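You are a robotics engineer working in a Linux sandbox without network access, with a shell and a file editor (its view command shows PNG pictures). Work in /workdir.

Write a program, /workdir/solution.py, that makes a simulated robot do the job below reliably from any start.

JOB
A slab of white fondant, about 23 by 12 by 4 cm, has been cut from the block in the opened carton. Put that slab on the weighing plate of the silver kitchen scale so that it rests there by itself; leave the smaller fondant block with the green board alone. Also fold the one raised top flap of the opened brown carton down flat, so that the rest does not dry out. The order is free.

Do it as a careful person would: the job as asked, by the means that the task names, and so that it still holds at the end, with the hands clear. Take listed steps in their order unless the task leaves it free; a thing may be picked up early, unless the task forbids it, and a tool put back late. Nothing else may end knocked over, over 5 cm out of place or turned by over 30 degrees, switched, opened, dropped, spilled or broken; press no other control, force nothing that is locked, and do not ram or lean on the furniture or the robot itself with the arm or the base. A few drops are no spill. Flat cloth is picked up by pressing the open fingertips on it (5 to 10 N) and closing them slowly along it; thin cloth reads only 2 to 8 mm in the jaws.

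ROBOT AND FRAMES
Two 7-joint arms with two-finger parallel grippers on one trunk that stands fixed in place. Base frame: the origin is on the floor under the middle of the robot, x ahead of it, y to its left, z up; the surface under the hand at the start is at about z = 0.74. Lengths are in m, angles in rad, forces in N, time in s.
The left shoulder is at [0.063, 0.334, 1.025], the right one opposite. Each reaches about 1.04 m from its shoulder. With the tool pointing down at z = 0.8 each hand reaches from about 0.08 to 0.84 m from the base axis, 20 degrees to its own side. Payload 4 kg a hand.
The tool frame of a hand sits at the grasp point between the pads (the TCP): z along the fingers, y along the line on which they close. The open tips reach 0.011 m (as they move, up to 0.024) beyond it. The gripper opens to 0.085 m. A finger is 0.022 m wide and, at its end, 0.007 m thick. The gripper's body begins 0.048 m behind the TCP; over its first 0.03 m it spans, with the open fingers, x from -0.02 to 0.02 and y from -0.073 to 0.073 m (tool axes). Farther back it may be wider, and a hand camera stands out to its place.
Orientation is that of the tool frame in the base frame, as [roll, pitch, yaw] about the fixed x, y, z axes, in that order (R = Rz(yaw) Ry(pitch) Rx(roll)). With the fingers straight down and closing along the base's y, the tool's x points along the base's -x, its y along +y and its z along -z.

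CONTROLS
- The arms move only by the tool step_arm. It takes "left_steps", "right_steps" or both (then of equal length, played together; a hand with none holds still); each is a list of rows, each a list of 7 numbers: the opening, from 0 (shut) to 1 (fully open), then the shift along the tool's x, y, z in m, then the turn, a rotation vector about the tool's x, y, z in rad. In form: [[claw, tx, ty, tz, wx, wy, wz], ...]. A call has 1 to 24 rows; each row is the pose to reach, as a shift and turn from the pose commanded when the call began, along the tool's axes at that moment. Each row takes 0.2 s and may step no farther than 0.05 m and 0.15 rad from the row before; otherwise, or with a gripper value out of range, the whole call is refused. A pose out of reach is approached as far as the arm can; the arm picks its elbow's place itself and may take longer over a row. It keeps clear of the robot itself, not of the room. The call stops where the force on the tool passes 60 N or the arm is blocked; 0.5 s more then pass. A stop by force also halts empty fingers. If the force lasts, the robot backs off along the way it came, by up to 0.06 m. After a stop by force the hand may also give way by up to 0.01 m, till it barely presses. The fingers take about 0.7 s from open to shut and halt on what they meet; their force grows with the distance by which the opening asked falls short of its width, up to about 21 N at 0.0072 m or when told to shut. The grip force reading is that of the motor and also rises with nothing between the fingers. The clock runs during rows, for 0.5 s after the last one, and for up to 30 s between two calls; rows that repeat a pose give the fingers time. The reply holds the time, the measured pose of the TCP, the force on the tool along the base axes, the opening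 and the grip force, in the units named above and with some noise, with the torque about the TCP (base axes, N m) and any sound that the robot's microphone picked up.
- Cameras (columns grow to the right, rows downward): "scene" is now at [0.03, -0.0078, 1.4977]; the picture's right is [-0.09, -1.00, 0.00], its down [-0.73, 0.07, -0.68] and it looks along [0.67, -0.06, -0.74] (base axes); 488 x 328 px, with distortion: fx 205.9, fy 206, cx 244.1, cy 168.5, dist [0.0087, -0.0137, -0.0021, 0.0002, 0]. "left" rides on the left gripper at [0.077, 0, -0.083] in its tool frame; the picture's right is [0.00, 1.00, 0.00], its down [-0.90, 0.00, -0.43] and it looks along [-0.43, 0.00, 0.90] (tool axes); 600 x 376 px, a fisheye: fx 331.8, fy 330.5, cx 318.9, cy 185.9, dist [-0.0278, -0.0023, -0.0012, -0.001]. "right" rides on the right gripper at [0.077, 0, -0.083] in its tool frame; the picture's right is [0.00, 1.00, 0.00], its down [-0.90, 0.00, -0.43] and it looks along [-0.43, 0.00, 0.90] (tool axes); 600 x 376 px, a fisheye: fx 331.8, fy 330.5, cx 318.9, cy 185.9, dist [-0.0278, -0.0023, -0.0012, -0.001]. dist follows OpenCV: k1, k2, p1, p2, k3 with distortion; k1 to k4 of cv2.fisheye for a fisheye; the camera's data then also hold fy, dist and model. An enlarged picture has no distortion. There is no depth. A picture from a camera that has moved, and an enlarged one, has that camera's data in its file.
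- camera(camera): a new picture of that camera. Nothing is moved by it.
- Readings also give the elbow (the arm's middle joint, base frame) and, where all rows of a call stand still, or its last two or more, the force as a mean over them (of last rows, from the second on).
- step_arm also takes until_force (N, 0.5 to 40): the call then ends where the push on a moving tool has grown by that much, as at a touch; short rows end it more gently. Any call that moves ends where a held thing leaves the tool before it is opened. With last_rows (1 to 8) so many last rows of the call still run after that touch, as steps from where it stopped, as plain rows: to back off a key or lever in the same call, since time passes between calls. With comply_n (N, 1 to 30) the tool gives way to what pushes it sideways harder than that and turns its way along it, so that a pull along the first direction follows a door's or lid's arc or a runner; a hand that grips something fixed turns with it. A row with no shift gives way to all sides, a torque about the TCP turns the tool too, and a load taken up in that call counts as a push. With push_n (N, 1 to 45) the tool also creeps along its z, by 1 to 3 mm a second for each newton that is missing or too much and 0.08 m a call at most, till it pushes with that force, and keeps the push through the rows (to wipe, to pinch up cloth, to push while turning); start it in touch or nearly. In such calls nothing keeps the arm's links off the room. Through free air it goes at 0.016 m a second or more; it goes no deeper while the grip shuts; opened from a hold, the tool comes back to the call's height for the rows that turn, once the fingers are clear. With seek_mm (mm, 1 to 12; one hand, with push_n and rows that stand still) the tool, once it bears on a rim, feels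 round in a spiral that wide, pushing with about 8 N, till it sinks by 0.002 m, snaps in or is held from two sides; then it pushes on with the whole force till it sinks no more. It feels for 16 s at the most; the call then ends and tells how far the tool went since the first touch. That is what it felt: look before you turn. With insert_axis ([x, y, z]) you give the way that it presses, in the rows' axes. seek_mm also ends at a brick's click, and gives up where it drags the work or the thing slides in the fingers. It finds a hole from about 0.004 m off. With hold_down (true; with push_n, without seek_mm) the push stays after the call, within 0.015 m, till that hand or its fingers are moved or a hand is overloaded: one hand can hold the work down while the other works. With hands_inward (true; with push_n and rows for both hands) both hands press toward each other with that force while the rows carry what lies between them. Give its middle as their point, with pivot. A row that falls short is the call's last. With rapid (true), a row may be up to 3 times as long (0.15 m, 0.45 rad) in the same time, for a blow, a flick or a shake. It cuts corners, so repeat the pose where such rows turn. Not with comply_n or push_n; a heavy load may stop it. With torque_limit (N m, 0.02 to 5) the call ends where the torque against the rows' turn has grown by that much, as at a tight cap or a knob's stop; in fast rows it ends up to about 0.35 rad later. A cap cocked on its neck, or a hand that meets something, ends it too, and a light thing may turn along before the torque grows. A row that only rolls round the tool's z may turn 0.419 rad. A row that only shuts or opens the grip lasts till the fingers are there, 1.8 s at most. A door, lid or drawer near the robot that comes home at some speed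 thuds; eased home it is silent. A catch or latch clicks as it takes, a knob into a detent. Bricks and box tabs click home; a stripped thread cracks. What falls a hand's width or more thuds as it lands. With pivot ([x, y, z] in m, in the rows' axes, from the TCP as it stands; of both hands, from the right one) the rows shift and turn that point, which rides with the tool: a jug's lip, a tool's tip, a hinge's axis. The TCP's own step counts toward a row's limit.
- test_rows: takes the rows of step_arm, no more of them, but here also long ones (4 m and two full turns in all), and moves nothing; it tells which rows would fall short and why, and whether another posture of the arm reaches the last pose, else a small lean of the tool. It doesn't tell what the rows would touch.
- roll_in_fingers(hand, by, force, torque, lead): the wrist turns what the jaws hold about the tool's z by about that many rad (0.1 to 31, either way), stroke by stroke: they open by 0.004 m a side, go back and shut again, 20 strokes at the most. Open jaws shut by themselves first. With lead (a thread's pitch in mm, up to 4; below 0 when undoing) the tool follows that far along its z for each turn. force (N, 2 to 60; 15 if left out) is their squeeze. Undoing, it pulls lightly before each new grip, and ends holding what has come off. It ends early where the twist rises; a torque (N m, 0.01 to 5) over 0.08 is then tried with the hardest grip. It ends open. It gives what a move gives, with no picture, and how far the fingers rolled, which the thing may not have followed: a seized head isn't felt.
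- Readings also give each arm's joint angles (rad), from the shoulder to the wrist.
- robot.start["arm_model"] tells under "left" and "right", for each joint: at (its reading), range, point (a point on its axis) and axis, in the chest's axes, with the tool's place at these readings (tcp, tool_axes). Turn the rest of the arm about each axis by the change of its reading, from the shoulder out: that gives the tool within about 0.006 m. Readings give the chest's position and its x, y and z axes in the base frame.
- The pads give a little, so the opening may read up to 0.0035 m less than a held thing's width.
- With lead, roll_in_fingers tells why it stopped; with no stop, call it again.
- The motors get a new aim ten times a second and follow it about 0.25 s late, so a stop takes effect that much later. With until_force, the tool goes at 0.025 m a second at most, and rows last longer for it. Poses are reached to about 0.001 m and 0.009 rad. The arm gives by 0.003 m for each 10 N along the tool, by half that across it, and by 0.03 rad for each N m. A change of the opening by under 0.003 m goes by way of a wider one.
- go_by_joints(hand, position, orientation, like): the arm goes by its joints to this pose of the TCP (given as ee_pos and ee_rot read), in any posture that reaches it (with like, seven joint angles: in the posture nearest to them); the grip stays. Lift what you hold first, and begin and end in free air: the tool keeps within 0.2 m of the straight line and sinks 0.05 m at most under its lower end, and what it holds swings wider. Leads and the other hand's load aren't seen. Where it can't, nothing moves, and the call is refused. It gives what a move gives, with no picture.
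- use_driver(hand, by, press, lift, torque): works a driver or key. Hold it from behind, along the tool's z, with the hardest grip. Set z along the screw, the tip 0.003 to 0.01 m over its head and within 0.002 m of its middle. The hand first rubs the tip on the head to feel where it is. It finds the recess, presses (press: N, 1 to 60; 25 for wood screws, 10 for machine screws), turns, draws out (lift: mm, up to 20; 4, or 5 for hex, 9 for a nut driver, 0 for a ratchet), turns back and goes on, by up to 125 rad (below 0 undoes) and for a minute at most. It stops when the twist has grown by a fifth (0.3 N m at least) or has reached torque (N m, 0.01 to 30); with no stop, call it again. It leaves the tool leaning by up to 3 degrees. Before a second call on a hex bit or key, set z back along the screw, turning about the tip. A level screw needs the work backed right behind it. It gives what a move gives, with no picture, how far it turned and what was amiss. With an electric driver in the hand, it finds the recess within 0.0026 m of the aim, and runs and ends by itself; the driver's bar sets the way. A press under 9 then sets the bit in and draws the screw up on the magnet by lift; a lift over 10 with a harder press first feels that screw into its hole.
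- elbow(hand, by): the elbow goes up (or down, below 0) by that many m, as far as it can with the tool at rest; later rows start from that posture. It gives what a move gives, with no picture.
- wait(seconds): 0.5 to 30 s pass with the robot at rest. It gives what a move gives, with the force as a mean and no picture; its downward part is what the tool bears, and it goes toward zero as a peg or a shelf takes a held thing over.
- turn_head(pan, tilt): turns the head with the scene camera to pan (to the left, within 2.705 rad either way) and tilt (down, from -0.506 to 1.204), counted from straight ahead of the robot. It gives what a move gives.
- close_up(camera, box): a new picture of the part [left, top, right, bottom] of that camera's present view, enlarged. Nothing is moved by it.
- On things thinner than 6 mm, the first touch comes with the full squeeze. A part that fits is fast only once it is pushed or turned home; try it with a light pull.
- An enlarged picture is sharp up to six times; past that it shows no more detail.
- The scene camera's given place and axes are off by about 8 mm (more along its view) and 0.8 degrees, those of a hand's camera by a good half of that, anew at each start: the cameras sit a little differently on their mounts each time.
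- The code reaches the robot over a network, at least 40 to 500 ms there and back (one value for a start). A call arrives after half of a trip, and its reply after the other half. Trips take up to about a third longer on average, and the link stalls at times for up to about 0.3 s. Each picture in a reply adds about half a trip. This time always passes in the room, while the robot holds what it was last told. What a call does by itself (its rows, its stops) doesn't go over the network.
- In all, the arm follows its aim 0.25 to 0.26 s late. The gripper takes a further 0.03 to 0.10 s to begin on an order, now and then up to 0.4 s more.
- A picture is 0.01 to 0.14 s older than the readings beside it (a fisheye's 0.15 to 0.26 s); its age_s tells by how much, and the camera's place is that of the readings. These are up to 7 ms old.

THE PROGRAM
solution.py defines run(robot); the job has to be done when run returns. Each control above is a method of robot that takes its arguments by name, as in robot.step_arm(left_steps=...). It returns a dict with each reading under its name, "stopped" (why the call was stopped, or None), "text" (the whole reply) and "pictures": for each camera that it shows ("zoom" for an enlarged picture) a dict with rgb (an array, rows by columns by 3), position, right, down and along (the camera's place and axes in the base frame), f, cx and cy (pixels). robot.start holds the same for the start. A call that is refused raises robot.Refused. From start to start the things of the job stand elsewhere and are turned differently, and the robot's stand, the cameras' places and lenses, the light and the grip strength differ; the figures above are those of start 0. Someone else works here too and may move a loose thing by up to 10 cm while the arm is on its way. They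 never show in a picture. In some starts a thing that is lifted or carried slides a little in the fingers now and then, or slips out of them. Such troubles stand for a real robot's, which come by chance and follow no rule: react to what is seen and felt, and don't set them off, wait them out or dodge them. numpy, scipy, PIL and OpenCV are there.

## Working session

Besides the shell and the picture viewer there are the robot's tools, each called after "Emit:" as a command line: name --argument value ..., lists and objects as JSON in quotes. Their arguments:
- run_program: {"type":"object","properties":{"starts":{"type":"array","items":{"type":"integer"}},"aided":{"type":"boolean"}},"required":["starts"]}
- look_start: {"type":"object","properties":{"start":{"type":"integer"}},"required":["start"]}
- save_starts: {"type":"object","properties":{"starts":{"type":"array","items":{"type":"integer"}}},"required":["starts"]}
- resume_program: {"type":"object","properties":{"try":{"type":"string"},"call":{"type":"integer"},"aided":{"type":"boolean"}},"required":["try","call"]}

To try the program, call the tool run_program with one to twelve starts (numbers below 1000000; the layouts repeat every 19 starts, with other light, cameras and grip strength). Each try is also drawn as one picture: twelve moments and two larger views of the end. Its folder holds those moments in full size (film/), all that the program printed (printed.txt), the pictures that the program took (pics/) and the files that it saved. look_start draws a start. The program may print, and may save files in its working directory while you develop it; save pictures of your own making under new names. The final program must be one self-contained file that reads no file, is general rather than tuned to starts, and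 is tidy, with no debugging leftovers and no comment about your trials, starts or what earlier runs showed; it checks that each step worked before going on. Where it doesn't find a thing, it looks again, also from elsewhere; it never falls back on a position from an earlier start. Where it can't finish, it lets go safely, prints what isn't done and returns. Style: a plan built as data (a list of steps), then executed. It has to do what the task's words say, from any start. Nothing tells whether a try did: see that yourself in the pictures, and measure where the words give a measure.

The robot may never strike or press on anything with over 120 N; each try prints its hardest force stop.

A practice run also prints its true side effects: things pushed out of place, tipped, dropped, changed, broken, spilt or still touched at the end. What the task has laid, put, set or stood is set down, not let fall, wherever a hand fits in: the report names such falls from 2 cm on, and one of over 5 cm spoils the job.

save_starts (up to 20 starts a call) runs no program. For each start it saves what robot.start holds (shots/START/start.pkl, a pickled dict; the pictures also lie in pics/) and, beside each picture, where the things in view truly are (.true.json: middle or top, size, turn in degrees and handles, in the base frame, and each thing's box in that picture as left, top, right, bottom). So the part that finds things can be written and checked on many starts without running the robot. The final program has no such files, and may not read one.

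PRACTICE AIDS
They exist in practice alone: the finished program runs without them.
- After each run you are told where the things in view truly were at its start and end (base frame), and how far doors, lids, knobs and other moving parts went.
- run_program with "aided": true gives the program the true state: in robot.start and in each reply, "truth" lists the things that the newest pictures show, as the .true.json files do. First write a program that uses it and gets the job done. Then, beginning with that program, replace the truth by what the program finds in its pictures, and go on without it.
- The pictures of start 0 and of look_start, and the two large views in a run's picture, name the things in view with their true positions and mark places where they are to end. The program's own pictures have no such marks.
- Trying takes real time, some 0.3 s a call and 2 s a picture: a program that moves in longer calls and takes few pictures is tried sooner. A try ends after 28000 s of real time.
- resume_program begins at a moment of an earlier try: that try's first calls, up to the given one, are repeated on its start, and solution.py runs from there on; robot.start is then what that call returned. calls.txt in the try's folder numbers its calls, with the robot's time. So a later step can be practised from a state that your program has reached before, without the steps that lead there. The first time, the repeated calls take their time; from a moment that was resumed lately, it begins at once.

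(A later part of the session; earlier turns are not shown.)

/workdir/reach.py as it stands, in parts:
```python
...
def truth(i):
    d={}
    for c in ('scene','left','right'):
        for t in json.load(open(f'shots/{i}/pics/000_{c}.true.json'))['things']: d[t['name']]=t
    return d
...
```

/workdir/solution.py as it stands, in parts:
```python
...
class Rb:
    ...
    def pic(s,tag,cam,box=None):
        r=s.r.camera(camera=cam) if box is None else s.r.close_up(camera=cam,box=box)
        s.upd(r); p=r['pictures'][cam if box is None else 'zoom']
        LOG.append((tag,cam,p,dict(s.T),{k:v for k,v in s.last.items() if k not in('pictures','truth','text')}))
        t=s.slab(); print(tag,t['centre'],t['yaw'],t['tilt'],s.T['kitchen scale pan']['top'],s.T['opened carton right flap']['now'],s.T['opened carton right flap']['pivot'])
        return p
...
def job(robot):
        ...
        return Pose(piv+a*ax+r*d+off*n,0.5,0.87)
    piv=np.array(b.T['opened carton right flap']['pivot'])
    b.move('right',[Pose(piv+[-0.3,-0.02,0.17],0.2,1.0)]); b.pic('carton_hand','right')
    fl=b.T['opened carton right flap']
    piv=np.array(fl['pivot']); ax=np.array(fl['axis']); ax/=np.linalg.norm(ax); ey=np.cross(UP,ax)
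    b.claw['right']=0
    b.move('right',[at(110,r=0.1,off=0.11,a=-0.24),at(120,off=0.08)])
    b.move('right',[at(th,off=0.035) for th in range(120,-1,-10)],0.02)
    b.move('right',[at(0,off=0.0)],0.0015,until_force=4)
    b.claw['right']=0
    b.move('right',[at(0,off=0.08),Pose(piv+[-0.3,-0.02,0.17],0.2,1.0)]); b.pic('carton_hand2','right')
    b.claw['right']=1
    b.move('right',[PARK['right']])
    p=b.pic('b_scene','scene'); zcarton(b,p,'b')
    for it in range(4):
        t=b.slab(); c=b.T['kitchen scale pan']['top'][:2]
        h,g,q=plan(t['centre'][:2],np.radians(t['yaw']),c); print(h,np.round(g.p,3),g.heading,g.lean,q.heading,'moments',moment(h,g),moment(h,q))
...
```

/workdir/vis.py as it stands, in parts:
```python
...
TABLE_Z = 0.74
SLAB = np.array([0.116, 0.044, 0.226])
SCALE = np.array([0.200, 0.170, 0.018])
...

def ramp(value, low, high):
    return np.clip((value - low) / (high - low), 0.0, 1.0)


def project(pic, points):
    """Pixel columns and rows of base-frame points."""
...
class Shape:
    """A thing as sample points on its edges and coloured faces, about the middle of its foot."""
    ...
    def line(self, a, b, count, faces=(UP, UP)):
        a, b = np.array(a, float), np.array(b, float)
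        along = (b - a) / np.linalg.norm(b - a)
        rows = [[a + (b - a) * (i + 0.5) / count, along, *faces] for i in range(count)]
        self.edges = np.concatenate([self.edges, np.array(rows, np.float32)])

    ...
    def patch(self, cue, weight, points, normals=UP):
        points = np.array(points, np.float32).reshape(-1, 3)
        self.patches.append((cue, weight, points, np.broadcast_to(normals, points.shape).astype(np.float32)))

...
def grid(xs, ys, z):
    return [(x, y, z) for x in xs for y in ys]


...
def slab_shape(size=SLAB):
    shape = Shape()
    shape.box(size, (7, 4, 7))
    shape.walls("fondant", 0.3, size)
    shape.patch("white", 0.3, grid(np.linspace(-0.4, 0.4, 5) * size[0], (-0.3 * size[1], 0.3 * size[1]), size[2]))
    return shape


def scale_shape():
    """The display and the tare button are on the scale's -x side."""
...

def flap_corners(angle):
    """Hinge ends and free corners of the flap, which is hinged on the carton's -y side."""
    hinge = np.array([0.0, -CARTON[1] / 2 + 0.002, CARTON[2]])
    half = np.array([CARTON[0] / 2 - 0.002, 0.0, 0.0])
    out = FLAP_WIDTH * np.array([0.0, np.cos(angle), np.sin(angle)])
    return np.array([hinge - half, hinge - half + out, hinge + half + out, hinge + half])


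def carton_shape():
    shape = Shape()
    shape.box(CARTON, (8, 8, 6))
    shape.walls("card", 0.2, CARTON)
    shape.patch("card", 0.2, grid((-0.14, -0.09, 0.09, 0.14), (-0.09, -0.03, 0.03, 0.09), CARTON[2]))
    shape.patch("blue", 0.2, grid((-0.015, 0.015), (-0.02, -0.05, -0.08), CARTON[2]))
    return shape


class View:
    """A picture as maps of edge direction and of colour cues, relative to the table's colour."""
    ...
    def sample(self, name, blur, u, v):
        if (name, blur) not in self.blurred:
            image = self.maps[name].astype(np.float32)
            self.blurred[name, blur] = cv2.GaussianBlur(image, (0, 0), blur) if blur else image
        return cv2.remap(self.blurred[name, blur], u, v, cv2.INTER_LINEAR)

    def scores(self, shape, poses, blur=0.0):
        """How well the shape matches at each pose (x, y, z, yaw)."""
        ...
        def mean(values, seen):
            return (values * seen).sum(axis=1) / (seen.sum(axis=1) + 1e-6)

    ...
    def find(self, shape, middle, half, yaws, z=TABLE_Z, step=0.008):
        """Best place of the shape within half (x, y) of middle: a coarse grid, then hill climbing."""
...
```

```bash
cd /workdir; python3 - <<'E'
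s=open('vis.py').read()
s=s.replace("SLAB = np.array([0.116, 0.044, 0.226])","SLAB = np.array([0.114, 0.042, 0.226])")
s=s.replace('''    shape.patch("blue", 0.2, grid((-0.015, 0.015), (-0.02, -0.05, -0.08), CARTON[2]))
    return shape
''','''    shape.patch("blue", 0.2, LINER)
    return shape
''')
s=s.replace('''def flap_corners(angle):
    """Hinge ends and free corners of the flap, which is hinged on the carton's -y side."""
    hinge = np.array([0.0, -CARTON[1] / 2 + 0.002, CARTON[2]])
    half = np.array([CARTON[0] / 2 - 0.002, 0.0, 0.0])
    out = FLAP_WIDTH * np.array([0.0, np.cos(angle), np.sin(angle)])
    return np.array([hinge - half, hinge - half + out, hinge + half + out, hinge + half])
''','''def flap_shape(angle):
    """The three free edges of the flap, opened by this angle."""
    half = np.array([CARTON[0] / 2 - 0.002, 0.0, 0.0])
    tip = HINGE + FLAP_WIDTH * np.array([0.0, np.cos(angle), np.sin(angle)])
    shape = Shape()
    for a, b, count in ((HINGE - half, tip - half, 6), (tip - half, tip + half, 10), (tip + half, HINGE + half, 6)):
        shape.line(a, b, count, (UP, -UP))
    return shape
''')
open('vis.py','w').write(s)
i=s.index('def ramp(')
open('part_vision.py','w').write(s[i:])
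E
cat > part_head.py <<'E'
"""Fold the carton's raised flap flat and stand the fondant slab on the kitchen scale.

Things are found by fitting their known shapes to the edges and colours of the pictures: roughly with the
head camera, then exactly with the camera of the hand that works on them. The job is the list PLAN at the end.
"""
from collections import namedtuple
from itertools import combinations, product

import cv2
import numpy as np
from scipy.spatial.transform import Rotation

UP = np.array([0.0, 0.0, 1.0])

# The things (m, N). Parts are given about the middle of their thing's foot.
TABLE_Z = 0.74
SLAB = np.array([0.114, 0.042, 0.226])
SLAB_WEIGHT = 15.9
SCALE = np.array([0.200, 0.170, 0.018])
PLATE = np.array([0.018, 0.0, SCALE[2]])
CARTON = np.array([0.322, 0.247, 0.247])
HINGE = np.array([0.0, -0.1215, CARTON[2]])
FLAP_WIDTH = 0.118
LINER = np.array([(x, y, CARTON[2]) for x in (-0.015, 0.015) for y in (-0.02, -0.05, -0.08)])

# The robot (m, N m).
SIDE = {"left": 1, "right": -1}
SHOULDER = {hand: np.array([0.063, 0.334 * side, 1.025]) for hand, side in SIDE.items()}
UPPER_ARM, FOREARM, WRIST_TO_TCP = 0.421, 0.314, 0.31
SHOULDER_MOMENT = 35.0
TIPS_BELOW_TCP = 0.024

HOVER = 0.07
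CARRY_CLEARANCE = 0.02

Place = namedtuple("Place", "xy z yaw score")
Pose = namedtuple("Pose", "p heading lean")
Leg = namedtuple("Leg", "hand grasp release on_scale")
Thing = namedtuple("Thing", "shape size yaws least_score step area")
Step = namedtuple("Step", "goal act done tries")


class Trouble(Exception):
    """A step did not work out; the plan may try it again."""


# ---------------------------------------------------------------- seeing

E
cat > part_body.py <<'E'


THINGS = {
    "slab": Thing(slab_shape(), SLAB, np.radians(np.arange(0, 180, 12)), 0.55, 0.009, ((0.52, 0.05), (0.3, 0.42))),
    "scale": Thing(scale_shape(), SCALE, np.radians(np.arange(-180, 180, 10)), 0.5, 0.011, ((0.52, 0.05), (0.3, 0.42))),
    "carton": Thing(carton_shape(), CARTON, np.radians(np.arange(-40, 41, 8)), 0.55, 0.014, ((0.85, 0.0), (0.27, 0.5))),
}


def wrap(angle, around=0.0, period=2 * np.pi):
    return (angle - around + period / 2) % period - period / 2 + around


def point_of(place, part):
    """A part of a thing, in the base frame."""
    return Rotation.from_euler("z", place.yaw).apply(part) + (*place.xy, TABLE_Z)


def gap(place, size, xy):
    """Distance of a point from a thing's footprint; negative inside."""
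    local = Rotation.from_euler("z", -place.yaw).apply([*(np.asarray(xy)[:2] - place.xy), 0.0])
    beyond = np.abs(local[:2]) - size[:2] / 2
    return np.linalg.norm(np.maximum(beyond, 0)) + min(beyond.max(), 0)


def flap_is_raised(view, carton):
    """The blue liner shows, or the flap's edges stand out above the carton."""
    liner = view.sample("blue", 0.0, *project(view.pic, point_of(carton, LINER)[None])).mean()
    pose = [[*carton.xy, carton.z, carton.yaw]]
    edges = max(view.scores(flap_shape(a), pose, 2.0)[0] for a in np.radians(np.arange(12, 151, 2)))
    return liner > 0.3 or edges > 0.6


# ---------------------------------------------------------------- reach
# A Pose has the jaws' line level. Its heading is the bearing of the hand's camera side, not wrapped, so that
# it stays within the wrist's range; its lean swings the fingers from straight down toward that bearing.

def axes(pose):
    return Rotation.from_euler("ZY", [pose.heading, -pose.lean]).as_matrix() @ np.diag([1.0, -1.0, -1.0])


def backed(pose, distance):
    return pose._replace(p=pose.p - distance * axes(pose)[:, 2])


def raised(pose, height):
    return pose._replace(p=pose.p + height * UP)


def between(a, b, share):
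    return Pose(*(x + (y - x) * share for x, y in zip(a, b)))


def wrist_of(pose):
    h, lean = pose.heading, pose.lean
    return pose.p - WRIST_TO_TCP * np.array([np.sin(lean) * np.cos(h), np.sin(lean) * np.sin(h), -np.cos(lean)])


def arm_plane(hand, pose):
    """Bearing and distance of the wrist from the shoulder, and the shoulder and elbow angles, elbow up."""
    x, y, z = wrist_of(pose) - SHOULDER[hand]
    span = np.sqrt(x * x + y * y + z * z)
    at_shoulder = np.arccos(np.clip((UPPER_ARM**2 + span**2 - FOREARM**2) / (2 * UPPER_ARM * span), -1, 1))
    elbow = np.arccos(np.clip((span**2 - UPPER_ARM**2 - FOREARM**2) / (2 * UPPER_ARM * FOREARM), -1, 1))
    return np.arctan2(y, x), span, np.arctan2(np.hypot(x, y), z) - at_shoulder, elbow


def posture(hand, pose):
    bearing, _, shoulder, elbow = arm_plane(hand, pose)
    twist = pose.heading - bearing
    wrist = np.pi - shoulder - elbow - pose.lean * np.cos(twist)
    return [-SIDE[hand] * bearing, shoulder, 0.0, elbow, 0.0, wrist, -SIDE[hand] * twist]


def moment(hand, pose):
    """What the shoulder bears with the slab in hand; the masses are lumped at elbow, wrist and TCP."""
    bearing, _, shoulder, _ = arm_plane(hand, pose)
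    wrist, tcp = ((p - SHOULDER[hand])[:2] @ (np.cos(bearing), np.sin(bearing)) for p in (wrist_of(pose), pose.p))
    return 18.0 * UPPER_ARM * np.sin(shoulder) + 19.9 * wrist + (10.4 + SLAB_WEIGHT) * tcp


def workable(hand, pose, slack=0.0):
    """The arm can bear the slab at this pose and back out of it. Slack (m) eases the margins."""
    bearing, span, _, _ = arm_plane(hand, pose)
    return (abs(pose.heading - bearing) < (2.4 if pose.lean < 0.1 else 1.8) + 10 * slack
            and span > 0.32 - slack
            and np.hypot(*wrist_of(pose)[:2]) > 0.27 - slack
            and moment(hand, pose) < SHOULDER_MOMENT + 50 * slack
            and arm_plane(hand, backed(pose, HOVER))[1] < 0.712 + slack)


def grip_pose(foot, heading, lean):
    """Jaws over the middle of the standing slab, as deep as the fingers' inner links allow."""
    depth = 0.026 * np.cos(lean) - 0.02 * np.sin(lean)
    return Pose(np.asarray(foot) + (SLAB[2] - depth) * UP, heading, lean)


def best_leg(foot, yaw, target, target_yaw, on_scale):
    """The easiest way for one hand to take the slab from its foot to the target, or None."""
    options = []
    for hand, lean in product(SIDE, np.radians([0, 10, 20, 30, 40])):
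        grasps = [grip_pose(foot, h, lean) for h in wrap(yaw) + np.pi * np.arange(-2, 3)]
        grasps = [g for g in grasps if workable(hand, g)]
        releases = [grip_pose(target, h, lean) for h in target_yaw + np.radians(np.arange(-270, 271, 15)) if grasps]
        for release, grasp in product([r for r in releases if workable(hand, r)], grasps):
            cost = (3 * lean + 1.5 * abs(wrap(release.heading - target_yaw, period=np.pi))
                    + 0.2 * abs(release.heading - grasp.heading)
                    + 0.1 * abs(grasp.heading - arm_plane(hand, grasp)[0])
                    + 0.1 * max(moment(hand, grasp), moment(hand, release), 28))
            options.append((cost, Leg(hand, grasp, release, on_scale)))
    return min(options, key=lambda option: option[0])[1] if options else None


def plan_leg(foot, yaw, scale):
    """Straight to the plate if one arm can; else to a free spot nearer the robot, for either arm to go on from."""
    plate, across = point_of(scale, PLATE), wrap(scale.yaw + np.pi / 2)
    leg = best_leg(foot, yaw, plate, across, True)
    if leg:
        return leg
    for distance, bearing in product((0.1, 0.15, 0.2, 0.25), np.radians([150, 180, 120, 210])):
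        spot = np.array([foot[0] + distance * np.cos(bearing), foot[1] + distance * np.sin(bearing), TABLE_Z])
        if spot[0] > 0.35 and gap(scale, SCALE, spot) > 0.11:
            leg = best_leg(foot, yaw, spot, 0.0, False)
            if leg and best_leg(spot + (0.02, -0.02, 0), leg.release.heading, plate, across, True):
                return leg
    raise Trouble("neither arm can take the slab to the scale")


PARK = {hand: Pose(np.array([0.48, 0.52 * side, 1.15]), side * np.pi / 2, 0.0) for hand, side in SIDE.items()}
LOOKOUT = {hand: Pose(np.array([0.52, 0.14 * side, 1.22]), 0.0, 0.65) for hand, side in SIDE.items()}
HEAD_POSES = ((0.0, 0.85), (0.3, 1.0), (-0.3, 0.7))


# ---------------------------------------------------------------- the robot's controls

class Body:
    def __init__(self, robot):
        self.robot = robot
        self.reading = robot.start
        self.claw = dict.fromkeys(SIDE, 1.0)
        self.head = None
        self.scene = None

    def frame(self, hand):
        return (np.array(self.reading[f"{hand}_ee_pos"]),
                Rotation.from_euler("xyz", self.reading[f"{hand}_ee_rot"]).as_matrix())

    def pose(self, hand):
        p, r = self.frame(hand)
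        pose = Pose(p, np.arctan2(r[0, 1], -r[1, 1]), np.arctan2(r[2, 0], -r[2, 2]))
        by_joint = arm_plane(hand, pose)[0] - SIDE[hand] * self.reading[f"{hand}_joint angles"][6]
        return pose._replace(heading=wrap(pose.heading, by_joint))

    def opening(self, hand):
        return self.reading[f"{hand}_opening"]

    def load(self, hand):
        """The weight that the hand bears."""
        self.reading = self.robot.wait(seconds=0.5)
        return -self.reading[f"{hand}_force"][2]

    def move(self, hand, goals, step=0.035, until_force=None):
        """Go through the goals in straight lines; False if the move was stopped."""
        path, last = [], self.pose(hand)
        for goal in goals:
            turn = np.hypot(goal.heading - last.heading, goal.lean - last.lean)
            count = int(max(np.linalg.norm(goal.p - last.p) / step, turn / 0.11)) + 1
            path += [between(last, goal, (i + 1) / count) for i in range(count)]
            last = goal
        options = {"until_force": until_force} if until_force else {}
        for first in range(0, len(path), 24):
            p, r = self.frame(hand)
            rows = [[self.claw[hand], *(r.T @ (pose.p - p)).tolist(),
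                     *Rotation.from_matrix(r.T @ axes(pose)).as_rotvec().tolist()] for pose in path[first:first + 24]]
            self.reading = self.robot.step_arm(**{f"{hand}_steps": rows}, **options)
            if self.reading["stopped"]:
                return False
        return True

    def go(self, hand, goals, step=0.035, until_force=None):
        """A move that has to arrive."""
        if not self.move(hand, goals, step, until_force):
            raise Trouble(f"the {hand} hand was stopped on its way")
        now = self.pose(hand)
        if np.linalg.norm(now.p - goals[-1].p) > 0.012 or abs(now.heading - goals[-1].heading) > 0.08:
            raise Trouble(f"the {hand} hand fell short of its goal")

    def grip(self, hand, claw):
        self.claw[hand] = claw
        self.reading = self.robot.step_arm(**{f"{hand}_steps": [[claw, 0, 0, 0, 0, 0, 0]]})

    def park(self, hand):
        """Back out, rise above everything on the table and go to the side, elbow up."""
        now, goal = self.pose(hand), PARK[hand]
        if np.linalg.norm(now.p - goal.p) < 0.01:
            return
        if now.p[2] < 1.12:
            inward = (SHOULDER[hand] - now.p) * (1, 1, 0) * 0.25
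            self.move(hand, [raised(now, 0.02), now._replace(p=now.p + inward + (1.14 - now.p[2]) * UP)])
        orientation = Rotation.from_matrix(axes(goal)).as_euler("xyz")
        try:
            self.reading = self.robot.go_by_joints(hand=hand, position=goal.p.tolist(), orientation=orientation.tolist(),
                                                   like=[float(angle) for angle in posture(hand, goal)])
        except self.robot.Refused:
            self.move(hand, [goal])

    def turn_head(self, head):
        if head != self.head:
            self.reading = self.robot.turn_head(pan=head[0], tilt=head[1])
            self.scene = self.robot.camera(camera="scene")["pictures"]["scene"]
            self.head = head

    def view(self, camera, middle, half, height):
        """A new picture; that of the head camera is enlarged to the given part of the table."""
        if camera != "scene":
            return View(self.robot.camera(camera=camera)["pictures"][camera])
        corners = [(*np.add(middle, np.multiply(half, signs)), TABLE_Z + z)
                   for signs in product((-1, 1), repeat=2) for z in (0, height)]
        u, v = project(self.scene, corners)
        rows, columns = self.scene["rgb"].shape[:2]
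        box = [int(np.clip(u.min(), 0, columns - 40)), int(np.clip(v.min(), 0, rows - 40)),
               int(np.clip(u.max(), 40, columns)), int(np.clip(v.max(), 40, rows))]
        return View(self.robot.close_up(camera="scene", box=box)["pictures"]["zoom"])


# ---------------------------------------------------------------- the job

class Job:
    def __init__(self, robot):
        self.body = Body(robot)
        self.places = {}
        self.scene_error = np.zeros(2)
        self.leg = None
        self.holding = False

    # Finding things.

    def foot_of(self, xy):
        """What the slab stands on at this spot."""
        on_scale = "scale" in self.places and gap(self.places["scale"], SCALE, xy) < 0
        return np.array([*xy, TABLE_Z + SCALE[2] * on_scale])

    def fit(self, name, camera, middle, half):
        """The best match near middle in a new picture, as that camera has it."""
        thing = THINGS[name]
        view = self.body.view(camera, middle, np.add(half, thing.size[0] / 2), thing.size[2] + 0.1 * (name == "carton"))
        z = self.foot_of(middle)[2] if name == "slab" and max(half) < 0.2 else TABLE_Z
        return view, view.find(thing.shape, middle, half, thing.yaws, z, thing.step)

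    def sight(self, name, camera, near, within):
        """The thing's place if that camera shows it near that spot, else None."""
        error = self.scene_error if camera == "scene" else 0.0
        _, place = self.fit(name, camera, near + error, (within, within))
        return place._replace(xy=place.xy - error) if place.score >= THINGS[name].least_score else None

    def search(self, name):
        """Find a thing anywhere in reach: from the head, turned several ways, then from each hand."""
        for camera, where in [("scene", head) for head in HEAD_POSES] + list(LOOKOUT.items()):
            if camera == "scene":
                self.body.turn_head(where)
            else:
                self.body.go(camera, [where])
            _, rough = self.fit(name, camera, *THINGS[name].area)
            place = self.sight(name, camera, rough.xy, 0.05)
            if camera != "scene":
                self.body.park(camera)
            if place:
                self.body.turn_head(HEAD_POSES[0])
                self.places[name] = place
                return place
        raise Trouble(f"the {name} is not to be seen")

    def refine(self, name, hand):
        """Measure a thing from close by; how far it lies from where it was thought to be."""
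        known = self.places[name]
        place = self.sight(name, hand, known.xy, 0.12)
        if place is None:
            raise Trouble(f"the {name} is no longer where it was")
        shift = np.linalg.norm(place.xy - known.xy)
        if name != "slab" and shift < 0.03:
            self.scene_error += known.xy - place.xy
        self.places[name] = place
        return shift

    def watch_scale(self):
        """Follow the scale if it has been moved, with whichever camera sees past the arm."""
        idle = next(hand for hand in SIDE if hand != self.leg.hand)
        for camera in ("scene", idle, self.leg.hand):
            place = self.sight("scale", camera, self.places["scale"].xy, 0.12)
            if place:
                if np.linalg.norm(place.xy - self.places["scale"].xy) > 0.02:
                    self.places["scale"] = place
                return

    # Hands.

    def clear_hands(self):
        for hand in SIDE:
            self.body.park(hand)

    def hands_are_clear(self):
        return all(np.linalg.norm(self.body.pose(hand).p - PARK[hand].p) < 0.03 for hand in SIDE)

    # The flap.

    def flap_is_flat(self):
        if "carton" not in self.places:
            self.search("carton")
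        view, carton = self.fit("carton", "scene", self.places["carton"].xy + self.scene_error, (0.12, 0.12))
        if carton.score < THINGS["carton"].least_score:
            del self.places["carton"]
            raise Trouble("the carton is no longer where it was")
        self.places["carton"] = carton._replace(xy=carton.xy - self.scene_error)
        return not flap_is_raised(view, carton)

    def by_flap(self, degrees, off, along=-0.07):
        """Pose of the shut fingers, off the outer side of the flap when that is open by this angle."""
        carton, angle = self.places["carton"], np.radians(degrees)
        out, normal = np.array([0, np.cos(angle), np.sin(angle)]), np.array([0, -np.sin(angle), np.cos(angle)])
        return Pose(point_of(carton, HINGE + (along, 0, 0) + 0.08 * out + off * normal), carton.yaw + 0.45, 0.87)

    def carton_viewpoint(self):
        carton = self.places["carton"]
        return Pose(point_of(carton, HINGE + (-0.3, -0.02, 0.17)), carton.yaw + 0.15, 1.0)

    def look_at_carton(self):
        for _ in range(3):
            self.body.go("right", [self.carton_viewpoint()])
            if self.refine("carton", "right") < 0.04:
                return
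        raise Trouble("the carton does not stay put")

    def get_behind_flap(self):
        self.body.grip("right", 0.0)
        self.body.go("right", [raised(self.by_flap(120, 0.08, along=-0.25), 0.03)])
        self.body.go("right", [self.by_flap(120, 0.08)], 0.02, until_force=8)

    def sweep_flap_over(self):
        self.body.go("right", [self.by_flap(a, 0.037) for a in range(120, -1, -10)], 0.015, until_force=8)

    def press_flap_home(self):
        flat = self.by_flap(0, TIPS_BELOW_TCP + 0.003)
        touched = not self.body.move("right", [raised(flat, -0.012)], 0.001, until_force=3)
        height = self.body.pose("right").p[2] - flat.p[2]
        self.body.go("right", [raised(flat, 0.06), self.carton_viewpoint()], 0.025)
        self.body.grip("right", 1.0)
        if not touched or height > 0.008:
            raise Trouble("the flap was not felt to lie flat")

    # The slab.

    def slab_is_on_plate(self):
        scale, slab = self.search("scale"), self.search("slab")
        return np.linalg.norm(slab.xy - point_of(scale, PLATE)[:2]) < 0.025

    def update_leg(self):
        """Fit the chosen leg to the latest places, or choose anew if it no longer works."""
        slab, scale, leg = self.places["slab"], self.places["scale"], self.leg
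        foot = self.foot_of(slab.xy)
        if leg:
            grasp = grip_pose(foot, wrap(slab.yaw, leg.grasp.heading, np.pi), leg.grasp.lean)
            release = self.release_pose()
            spot_free = leg.on_scale or gap(scale, SCALE, release.p) > 0.09
            if spot_free and all(workable(leg.hand, pose, 0.015) for pose in (grasp, release)):
                self.leg = leg._replace(grasp=grasp, release=release)
                return
        self.leg = plan_leg(foot, slab.yaw, scale)
        if leg and leg.hand != self.leg.hand:
            self.body.park(leg.hand)

    def release_pose(self):
        release = self.leg.release
        if not self.leg.on_scale:
            return release
        return grip_pose(point_of(self.places["scale"], PLATE), release.heading, release.lean)

    def hover_over(self, pose):
        """Go over a grip pose, at a height that clears the slab whether it stands on the table or the scale."""
        hand, hover = self.leg.hand, backed(pose, HOVER)
        now = self.body.pose(hand)
        self.body.go(hand, [raised(between(now, hover, share), 0.02) for share in (0.2, 0.8)] + [hover])

    def look_at_scale(self):
        self.leg = None
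        self.update_leg()
        if self.leg.on_scale and gap(self.places["scale"], SCALE, self.places["slab"].xy) > 0.03:
            self.hover_over(self.leg.release)
            self.refine("scale", self.leg.hand)
            self.update_leg()

    def look_at_slab(self):
        for _ in range(4):
            before = self.leg
            self.hover_over(before.grasp)
            shift = self.refine("slab", before.hand)
            self.update_leg()
            turn = abs(self.leg.grasp.heading - before.grasp.heading) + abs(self.leg.grasp.lean - before.grasp.lean)
            if shift < 0.02 and turn < 0.15 and self.leg.hand == before.hand:
                return
        raise Trouble("the slab does not stay put")

    def grasp_slab(self):
        hand, grasp = self.leg.hand, self.leg.grasp
        self.body.go(hand, [backed(grasp, HOVER - 0.01), grasp], 0.005, until_force=4)
        self.body.grip(hand, 0.0)
        self.holding = True
        if not self.jaws_on_slab():
            raise Trouble("the jaws did not close on the slab")

    def jaws_on_slab(self):
        return abs(self.body.opening(self.leg.hand) - SLAB[1]) < 0.008

    def check_hold(self):
        if not self.jaws_on_slab() or self.body.load(self.leg.hand) < 0.75 * SLAB_WEIGHT:
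            raise Trouble("the slab is not hanging in the hand")

    def carrying(self, pose):
        """This grip pose at the height where the slab's foot just clears the scale."""
        return grip_pose((*pose.p[:2], TABLE_Z + SCALE[2] + CARRY_CLEARANCE), pose.heading, pose.lean)

    def lift_slab(self):
        lifted = self.carrying(self.leg.grasp)
        self.body.go(self.leg.hand, [lifted], 0.006)
        self.check_hold()

    def carry_slab(self):
        """In short stretches that end at any change of force, with a look at the scale after each."""
        hand = self.leg.hand
        for _ in range(12):
            self.watch_scale()
            self.leg = self.leg._replace(release=self.release_pose())
            if not workable(hand, self.leg.release, 0.025):
                raise Trouble("the scale is now out of this arm's reach")
            now, goal = self.body.pose(hand), self.carrying(self.leg.release)
            distance = np.linalg.norm((goal.p - now.p)[:2])
            if distance < 0.005 and abs(goal.heading - now.heading) < 0.05:
                return
            goal = self.carrying(between(now, goal, 1 / np.ceil(distance / 0.15 + 1e-6)))
            self.body.move(hand, [goal], 0.01, until_force=5)
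            self.check_hold()
        raise Trouble("the slab could not be brought over its place")

    def lower_slab(self):
        hand = self.leg.hand
        if self.body.move(hand, [raised(self.leg.release, -0.009)], 0.003, until_force=6):
            raise Trouble("nothing bore the slab where the plate should be")
        self.hand_over_weight()

    def hand_over_weight(self):
        """Sink by as much as the arm gives, until the slab bears on what is under it."""
        hand = self.leg.hand
        for _ in range(4):
            load = self.body.load(hand)
            if load < 3:
                return
            self.body.move(hand, [raised(self.body.pose(hand), -0.0003 * load)], 0.002)
        raise Trouble("the slab does not come to rest")

    def let_go(self):
        hand = self.leg.hand
        self.body.grip(hand, 1.0)
        self.holding = False
        self.body.move(hand, [backed(self.body.pose(hand), HOVER)], 0.012)

    # Recovery.

    def recover(self):
        """Set down and let go of whatever is held, then clear the hands."""
        if self.holding:
            hand = self.leg.hand
            if self.jaws_on_slab() and self.body.load(hand) > 0.5 * SLAB_WEIGHT:
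                now = self.body.pose(hand)
                if -0.07 < gap(self.places["scale"], SCALE, now.p) < 0.08:
                    self.body.move(hand, [self.carrying(now), self.carrying(self.leg.grasp)], 0.01, until_force=8)
                self.body.move(hand, [raised(self.body.pose(hand), -0.06)], 0.003, until_force=6)
            self.let_go()
        for hand in SIDE:
            if self.body.pose(hand).p[2] < 1.05:
                self.body.move(hand, [backed(self.body.pose(hand), 0.05)], 0.012)
            self.body.park(hand)
            if self.body.claw[hand] < 1:
                self.body.grip(hand, 1.0)


FOLD = [Job.look_at_carton, Job.get_behind_flap, Job.sweep_flap_over, Job.press_flap_home, Job.clear_hands]
WEIGH = [Job.look_at_scale, Job.look_at_slab, Job.grasp_slab, Job.lift_slab, Job.carry_slab, Job.lower_slab,
         Job.let_go, Job.clear_hands]
PLAN = [
    Step("the hands are out of the head camera's view", [Job.clear_hands], Job.hands_are_clear, 2),
    Step("the carton's flap lies flat", FOLD, Job.flap_is_flat, 3),
    Step("the slab stands on the scale's plate", WEIGH, Job.slab_is_on_plate, 7),
    Step("the carton's flap still lies flat", FOLD, Job.flap_is_flat, 1),
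    Step("the hands are clear", [Job.clear_hands], Job.hands_are_clear, 2),
]


def achieve(job, step, refused):
    """Check the step's goal and, while it is not met and tries are left, run its actions."""
    for tries_left in range(step.tries, -1, -1):
        try:
            if step.done(job):
                return True
            for action in step.act if tries_left else []:
                action(job)
        except (Trouble, refused) as trouble:
            print(f"While seeing to it that {step.goal}: {trouble}")
            job.recover()
    return False


def run(robot):
    job = Job(robot)
    for step in PLAN:
        print(f"{'Done' if achieve(job, step, robot.Refused) else 'NOT DONE'}: {step.goal}")
E
cat > part_dev.py <<'E'


# ---- development logging
import pickle as _pk, builtins as _bi, traceback as _tb
_LOG, _TXT = [], []
def print(*a):
    _TXT.append(' '.join(map(str, a)))
    if not str(a[0]).startswith('Done'): _bi.print(*a)
class _Spy:
    def __init__(s, r): s.r = r; s.start = r.start; s.Refused = r.Refused; s.T = {}; s.n = 0; s.note(r.start)
    def note(s, r):
        for t in r.get('truth', []): s.T[t['name']] = t
    def __getattr__(s, name):
        def call(**kw):
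            r = getattr(s.r, name)(**kw); s.note(r); s.n += 1
            for c, p in r.get('pictures', {}).items():
                _LOG.append((f'{s.n}', c, p, dict(s.T), {}))
            hs = [h for h in SIDE if f'{h}_steps' in kw or kw.get('hand') == h] or ([_JOB[0].leg.hand] if name == 'wait' else [])
            tr = [(t.get('centre'), t.get('yaw'), t.get('tilt')) for k, t in s.T.items() if k.startswith('front end left')]
            for h in hs:
                _TXT.append(f"{s.n:3} {name[:4]} {h[0]} t{r['clock']} {r[h+'_ee_pos']} F{r[h+'_force']} M{r[h+'_moment']} o{r[h+'_opening']} g{r[h+'_gripper_force']} J{np.round(r[h+'_joint angles'],1)} {tr or ''} {(r['stopped'] or '')[:110]} {' '.join(l for l in r['text'].split(chr(10)) if 'heard' in l)}")
            if not hs: _TXT.append(f"{s.n:3} {name} {kw} {tr or ''}")
            return r
        return call
_JOB = []
_fit, _init, _run = Job.fit, Job.__init__, run
def _fit2(self, name, camera, middle, half):
    v, p = _fit(self, name, camera, middle, half)
    _TXT.append(f"    fit {name} {camera} {np.round(p.xy,4)} z{p.z:.3f} yaw{np.degrees(p.yaw):.1f} s={p.score:.2f} half{half[0]}")
    return v, p
def _init2(self, robot): _init(self, robot); _JOB[:] = [self]
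Job.fit, Job.__init__ = _fit2, _init2
def _named(f):
    def g(job):
        _TXT.append(f'== {f.__name__}' + (f' {job.leg.hand} lean {np.degrees(job.leg.grasp.lean):.0f} {np.degrees([job.leg.grasp.heading, job.leg.release.heading]).round()} on_scale {job.leg.on_scale}' if f.__name__ == 'grasp_slab' else ''))
        return f(job)
    return g
FOLD[:] = map(_named, FOLD); WEIGH[:] = map(_named, WEIGH)
def run(robot):
    _LOG.clear(); _TXT.clear()
    try: _run(_Spy(robot))
    except Exception: _TXT.append(_tb.format_exc()); raise
    finally:
        _pk.dump(_LOG, open('log.pkl', 'wb')); open('log.txt', 'w').write('\n'.join(_TXT) + '\n')
E
cat > build.sh <<'E'
cat part_head.py part_vision.py part_body.py > final.py
if [ "$1" = final ]; then cp final.py solution.py; else cat final.py part_dev.py > solution.py; fi
python3 -c "import solution"
E
sh build.sh; python3 - <<'E'
import final as A, numpy as np, time
from reach import truth
from collections import Counter
rng=np.random.default_rng(0); C=Counter(); t0=time.time()
def pl(s,yaw,c):
    sc=A.Place(np.array(c)-[.018,0],.74,0.,1)
    return A.plan_leg(np.array([*s,.74]),yaw,sc)
for i in range(19):
    d=truth(i); s=d['front end left fondant slab of the opened carton']; c=np.array(d['kitchen scale pan']['top'][:2])
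    l=pl(s['centre'][:2],np.radians(s['yaw']),c); print(i,l.hand,np.degrees([l.grasp.heading,l.grasp.lean,l.release.heading]).round(),l.on_scale,l.release.p.round(2),round(A.moment(l.hand,l.grasp),1),round(A.moment(l.hand,l.release),1))
    for k in range(20):
        a=rng.uniform(0,7); m=rng.uniform(.04,.1)*np.array([np.cos(a),np.sin(a)])
        try: l=pl(np.array(s['centre'][:2])+m*(k%2),np.radians(s['yaw']),c+m*(1-k%2)); C[l.hand,round(np.degrees(l.grasp.lean)),l.on_scale]+=1
        except A.Trouble: C[None]+=1; print('  none',i,k%2,m.round(2))
print(C,time.time()-t0); print(np.round(A.posture('left',A.PARK['left']),2),np.round(A.posture('right',A.PARK['right']),2))
E
```

```text
0 left [ -7.  10. -90.] True [0.49 0.2  0.96] 34.8 23.3
1 left [ 2.  0. 90.] True [0.38 0.15 0.96] 30.2 18.5
2 left [37.  0. 90.] True [0.52 0.25 0.96] 31.6 24.4
3 left [35.  0. 90.] True [0.39 0.2  0.96] 28.1 18.1
4 right [78.  0.  0.] False [ 0.51 -0.06  0.94] 31.5 28.2
5 right [13.  0. 90.] True [0.39 0.2  0.96] 28.1 34.7
6 left [-59.   0. -90.] True [0.36 0.25 0.96] 27.9 15.2
7 left [-28.   0. -90.] True [0.62 0.25 0.96] 28.7 30.7
8 left [28.  0. 90.] True [0.54 0.25 0.96] 26.5 26.2
9 right [-1. 10. 90.] True [0.53 0.12 0.96] 28.6 34.8
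10 left [ -5.   0. -90.] True [0.38 0.25 0.96] 27.2 16.2
11 right [61.  0.  0.] False [ 0.48 -0.05  0.94] 30.1 27.1
12 left [-90.  10. -90.] True [0.62 0.25 0.96] 34.8 30.3
13 left [ 26.  20. -90.] True [0.61 0.2  0.97] 34.4 30.0
14 right [111.   0.  90.] True [0.37 0.2  0.96] 30.3 34.0
15 right [56. 10. 90.] True [0.42 0.2  0.96] 27.9 34.1
16 left [ 3.  0. 90.] True [0.65 0.25 0.96] 29.4 32.5
17 left [39.  0. 90.] True [0.46 0.2  0.96] 27.4 22.2
18 left [-129.    0.  -90.] True [0.55 0.2  0.96] 29.1 27.0
Counter({('left', 0, True): 215, ('right', 0, True): 42, ('left', 10, True): 25, ('right', 0, False): 21, ('left', 20, True): 20, ('right', 10, True): 19, ('right', 20, True): 12, ('right', 30, True): 11, ('right', 40, True): 5, ('right', 10, False): 4, ('left', 40, True): 3, ('right', 20, False): 2, ('left', 30, True): 1}) 19.363868951797485
[-0.42  0.35  0.    1.09  0.    1.7  -1.15] [-0.42  0.35  0.    1.09  0.    1.7  -1.15]
```

Emit:
run_program --starts '[4,11,15,17]' --aided true

```text
start 4: the program ran to its end; ended at 189 s after 83 calls; force stops 0; side effects: none; picture: runs/006_start4/film.png
truly, at the start (base frame, m): front end left fondant slab of the opened carton middle [0.593, -0.114, 0.853], turned 78.0 degrees; kitchen scale pan top [0.677, 0.2, 0.758], turned -90.0 degrees; opened carton right flap middle [0.896, -0.229, 1.037], turned to 120.0 degrees (shut 0.0, open 150.0); kitchen scale tare button middle [0.583, 0.145, 0.759], slid to -0.0 (shut 0.0, open 0.002)
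truly, at the end (base frame, m): front end left fondant slab of the opened carton middle [0.68, 0.201, 0.871], turned 89.0 degrees; kitchen scale pan top [0.677, 0.2, 0.758], turned -90.0 degrees; opened carton right flap middle [0.891, -0.142, 0.989], turned to -0.0 degrees (shut 0.0, open 150.0); wire bow middle [0.548, 0.5, 0.75], turned -90.0 degrees; taped carton front flap middle [0.854, 0.525, 0.985], turned to -0.0 degrees (shut 0.0, open 150.0); yellow-ended wooden block middle [0.719, -0.522, 0.797], turned -135.0 degrees; bottom wax paper sheet middle [0.612, -0.397, 0.74]; middle wax paper sheet middle [0.613, -0.395, 0.741]; top wax paper sheet middle [0.614, -0.393, 0.741]
truly, parts that move: opened carton right flap turns from 0 (shut) to 150 (open) degrees: 120 at the start, -0 to 120 on the way, -0 at the end; kitchen scale tare button slides from 0 (shut) to 2 (open) mm: -0 at the start, -0 to -0 on the way, -0 at the end; taped carton front flap turns from 0 (shut) to 150 (open) degrees: -0 at the start, -0 to -0 on the way, -0 at the end; opened carton front flap turns from 0 (shut) to 150 (open) degrees: -0 at the start, -0 to -0 on the way, -0 at the end; opened carton left flap turns from 0 (shut) to 150 (open) degrees: -0 at the start, -0 to -0 on the way, -0 at the end; opened carton back flap turns from 0 (shut) to 150 (open) degrees: -0 at the start, -0 to -0 on the way, -0 at the end; opened carton torn flap turns from 0 (shut) to 150 (open) degrees: -0 at the start, -0 to -0 on the way, -0 at the end; taped carton right flap turns from 0 (shut) to 150 (open) degrees: -0 at the start, -0 to -0 on the way, -0 at the end

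start 11: the program ran to its end; ended at 190 s after 79 calls; force stops 0; side effects: none; picture: runs/006_start11/film.png
truly, at the start (base frame, m): front end left fondant slab of the opened carton middle [0.563, -0.1, 0.853], turned -119.0 degrees; kitchen scale pan top [0.634, 0.15, 0.758], turned -90.0 degrees; opened carton right flap middle [0.946, -0.279, 1.037], turned to 120.0 degrees (shut 0.0, open 150.0); kitchen scale tare button middle [0.54, 0.095, 0.759], slid to -0.0 (shut 0.0, open 0.002)
truly, at the end (base frame, m): front end left fondant slab of the opened carton middle [0.634, 0.148, 0.871], turned 91.0 degrees; kitchen scale pan top [0.634, 0.15, 0.758], turned -90.0 degrees; opened carton right flap middle [0.941, -0.192, 0.989], turned to -0.0 degrees (shut 0.0, open 150.0); wire bow middle [0.598, 0.45, 0.75], turned -90.0 degrees
truly, parts that move: opened carton right flap turns from 0 (shut) to 150 (open) degrees: 120 at the start, -0 to 120 on the way, -0 at the end; kitchen scale tare button slides from 0 (shut) to 2 (open) mm: -0 at the start, -0 to -0 on the way, -0 at the end; opened carton front flap turns from 0 (shut) to 150 (open) degrees: -0 at the start, -0 to -0 on the way, -0 at the end; opened carton left flap turns from 0 (shut) to 150 (open) degrees: -0 at the start, -0 to -0 on the way, -0 at the end; opened carton back flap turns from 0 (shut) to 150 (open) degrees: -0 at the start, -0 to -0 on the way, -0 at the end; opened carton torn flap turns from 0 (shut) to 150 (open) degrees: -0 at the start, -0 to -0 on the way, -0 at the end; taped carton front flap turns from 0 (shut) to 150 (open) degrees: -0 at the start, -0 to -0 on the way, -0 at the end

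start 15: the program ran to its end; ended at 167 s after 57 calls; force stops 0; side effects: none; picture: runs/006_start15/film.png
truly, at the start (base frame, m): front end left fondant slab of the opened carton middle [0.555, -0.108, 0.853], turned -124.0 degrees; kitchen scale pan top [0.423, 0.2, 0.758], turned -90.0 degrees; opened carton right flap middle [0.896, -0.229, 1.037], turned to 120.0 degrees (shut 0.0, open 150.0); kitchen scale tare button middle [0.329, 0.145, 0.759], slid to -0.0 (shut 0.0, open 0.002); kitchen scale middle [0.405, 0.2, 0.749], turned -90.0 degrees
truly, at the end (base frame, m): front end left fondant slab of the opened carton middle [0.418, 0.209, 0.871], turned -90.0 degrees; kitchen scale pan top [0.423, 0.2, 0.758], turned -90.0 degrees; opened carton right flap middle [0.891, -0.142, 0.989], turned to -0.0 degrees (shut 0.0, open 150.0); wire bow middle [0.548, 0.5, 0.75], turned -90.0 degrees; taped carton front flap middle [0.854, 0.525, 0.985], turned to -0.0 degrees (shut 0.0, open 150.0); yellow-ended wooden block middle [0.719, -0.522, 0.797], turned -135.0 degrees; bottom wax paper sheet middle [0.612, -0.397, 0.74]; middle wax paper sheet middle [0.613, -0.395, 0.741]; top wax paper sheet middle [0.614, -0.393, 0.741]
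truly, parts that move: opened carton right flap turns from 0 (shut) to 150 (open) degrees: 120 at the start, -0 to 120 on the way, -0 at the end; kitchen scale tare button slides from 0 (shut) to 2 (open) mm: -0 at the start, -0 to -0 on the way, -0 at the end; taped carton front flap turns from 0 (shut) to 150 (open) degrees: -0 at the start, -0 to -0 on the way, -0 at the end; opened carton front flap turns from 0 (shut) to 150 (open) degrees: -0 at the start, -0 to -0 on the way, -0 at the end; opened carton left flap turns from 0 (shut) to 150 (open) degrees: -0 at the start, -0 to -0 on the way, -0 at the end; opened carton back flap turns from 0 (shut) to 150 (open) degrees: -0 at the start, -0 to -0 on the way, -0 at the end; opened carton torn flap turns from 0 (shut) to 150 (open) degrees: -0 at the start, -0 to -0 on the way, -0 at the end

start 17: the program ran to its end; ended at 134 s after 51 calls; force stops 0; side effects: none; picture: runs/006_start17/film.png
truly, at the start (base frame, m): front end left fondant slab of the opened carton middle [0.399, -0.046, 0.853], turned -141.0 degrees; kitchen scale pan top [0.464, 0.2, 0.758], turned -90.0 degrees; opened carton right flap middle [0.946, -0.229, 1.037], turned to 120.0 degrees (shut 0.0, open 150.0); kitchen scale tare button middle [0.37, 0.145, 0.759], slid to -0.0 (shut 0.0, open 0.002); kitchen scale middle [0.446, 0.2, 0.749], turned -90.0 degrees
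truly, at the end (base frame, m): front end left fondant slab of the opened carton middle [0.46, 0.201, 0.871], turned -90.0 degrees; kitchen scale pan top [0.464, 0.2, 0.758], turned -90.0 degrees; opened carton right flap middle [0.941, -0.142, 0.989], turned to -0.0 degrees (shut 0.0, open 150.0); wire bow middle [0.598, 0.5, 0.75], turned -90.0 degrees
truly, parts that move: opened carton right flap turns from 0 (shut) to 150 (open) degrees: 120 at the start, -0 to 120 on the way, -0 at the end; kitchen scale tare button slides from 0 (shut) to 2 (open) mm: -0 at the start, -0 to -0 on the way, -0 at the end; opened carton front flap turns from 0 (shut) to 150 (open) degrees: -0 at the start, -0 to -0 on the way, -0 at the end; opened carton left flap turns from 0 (shut) to 150 (open) degrees: -0 at the start, -0 to -0 on the way, -0 at the end; opened carton back flap turns from 0 (shut) to 150 (open) degrees: -0 at the start, -0 to -0 on the way, -0 at the end; opened carton torn flap turns from 0 (shut) to 150 (open) degrees: -0 at the start, -0 to -0 on the way, -0 at the end
```

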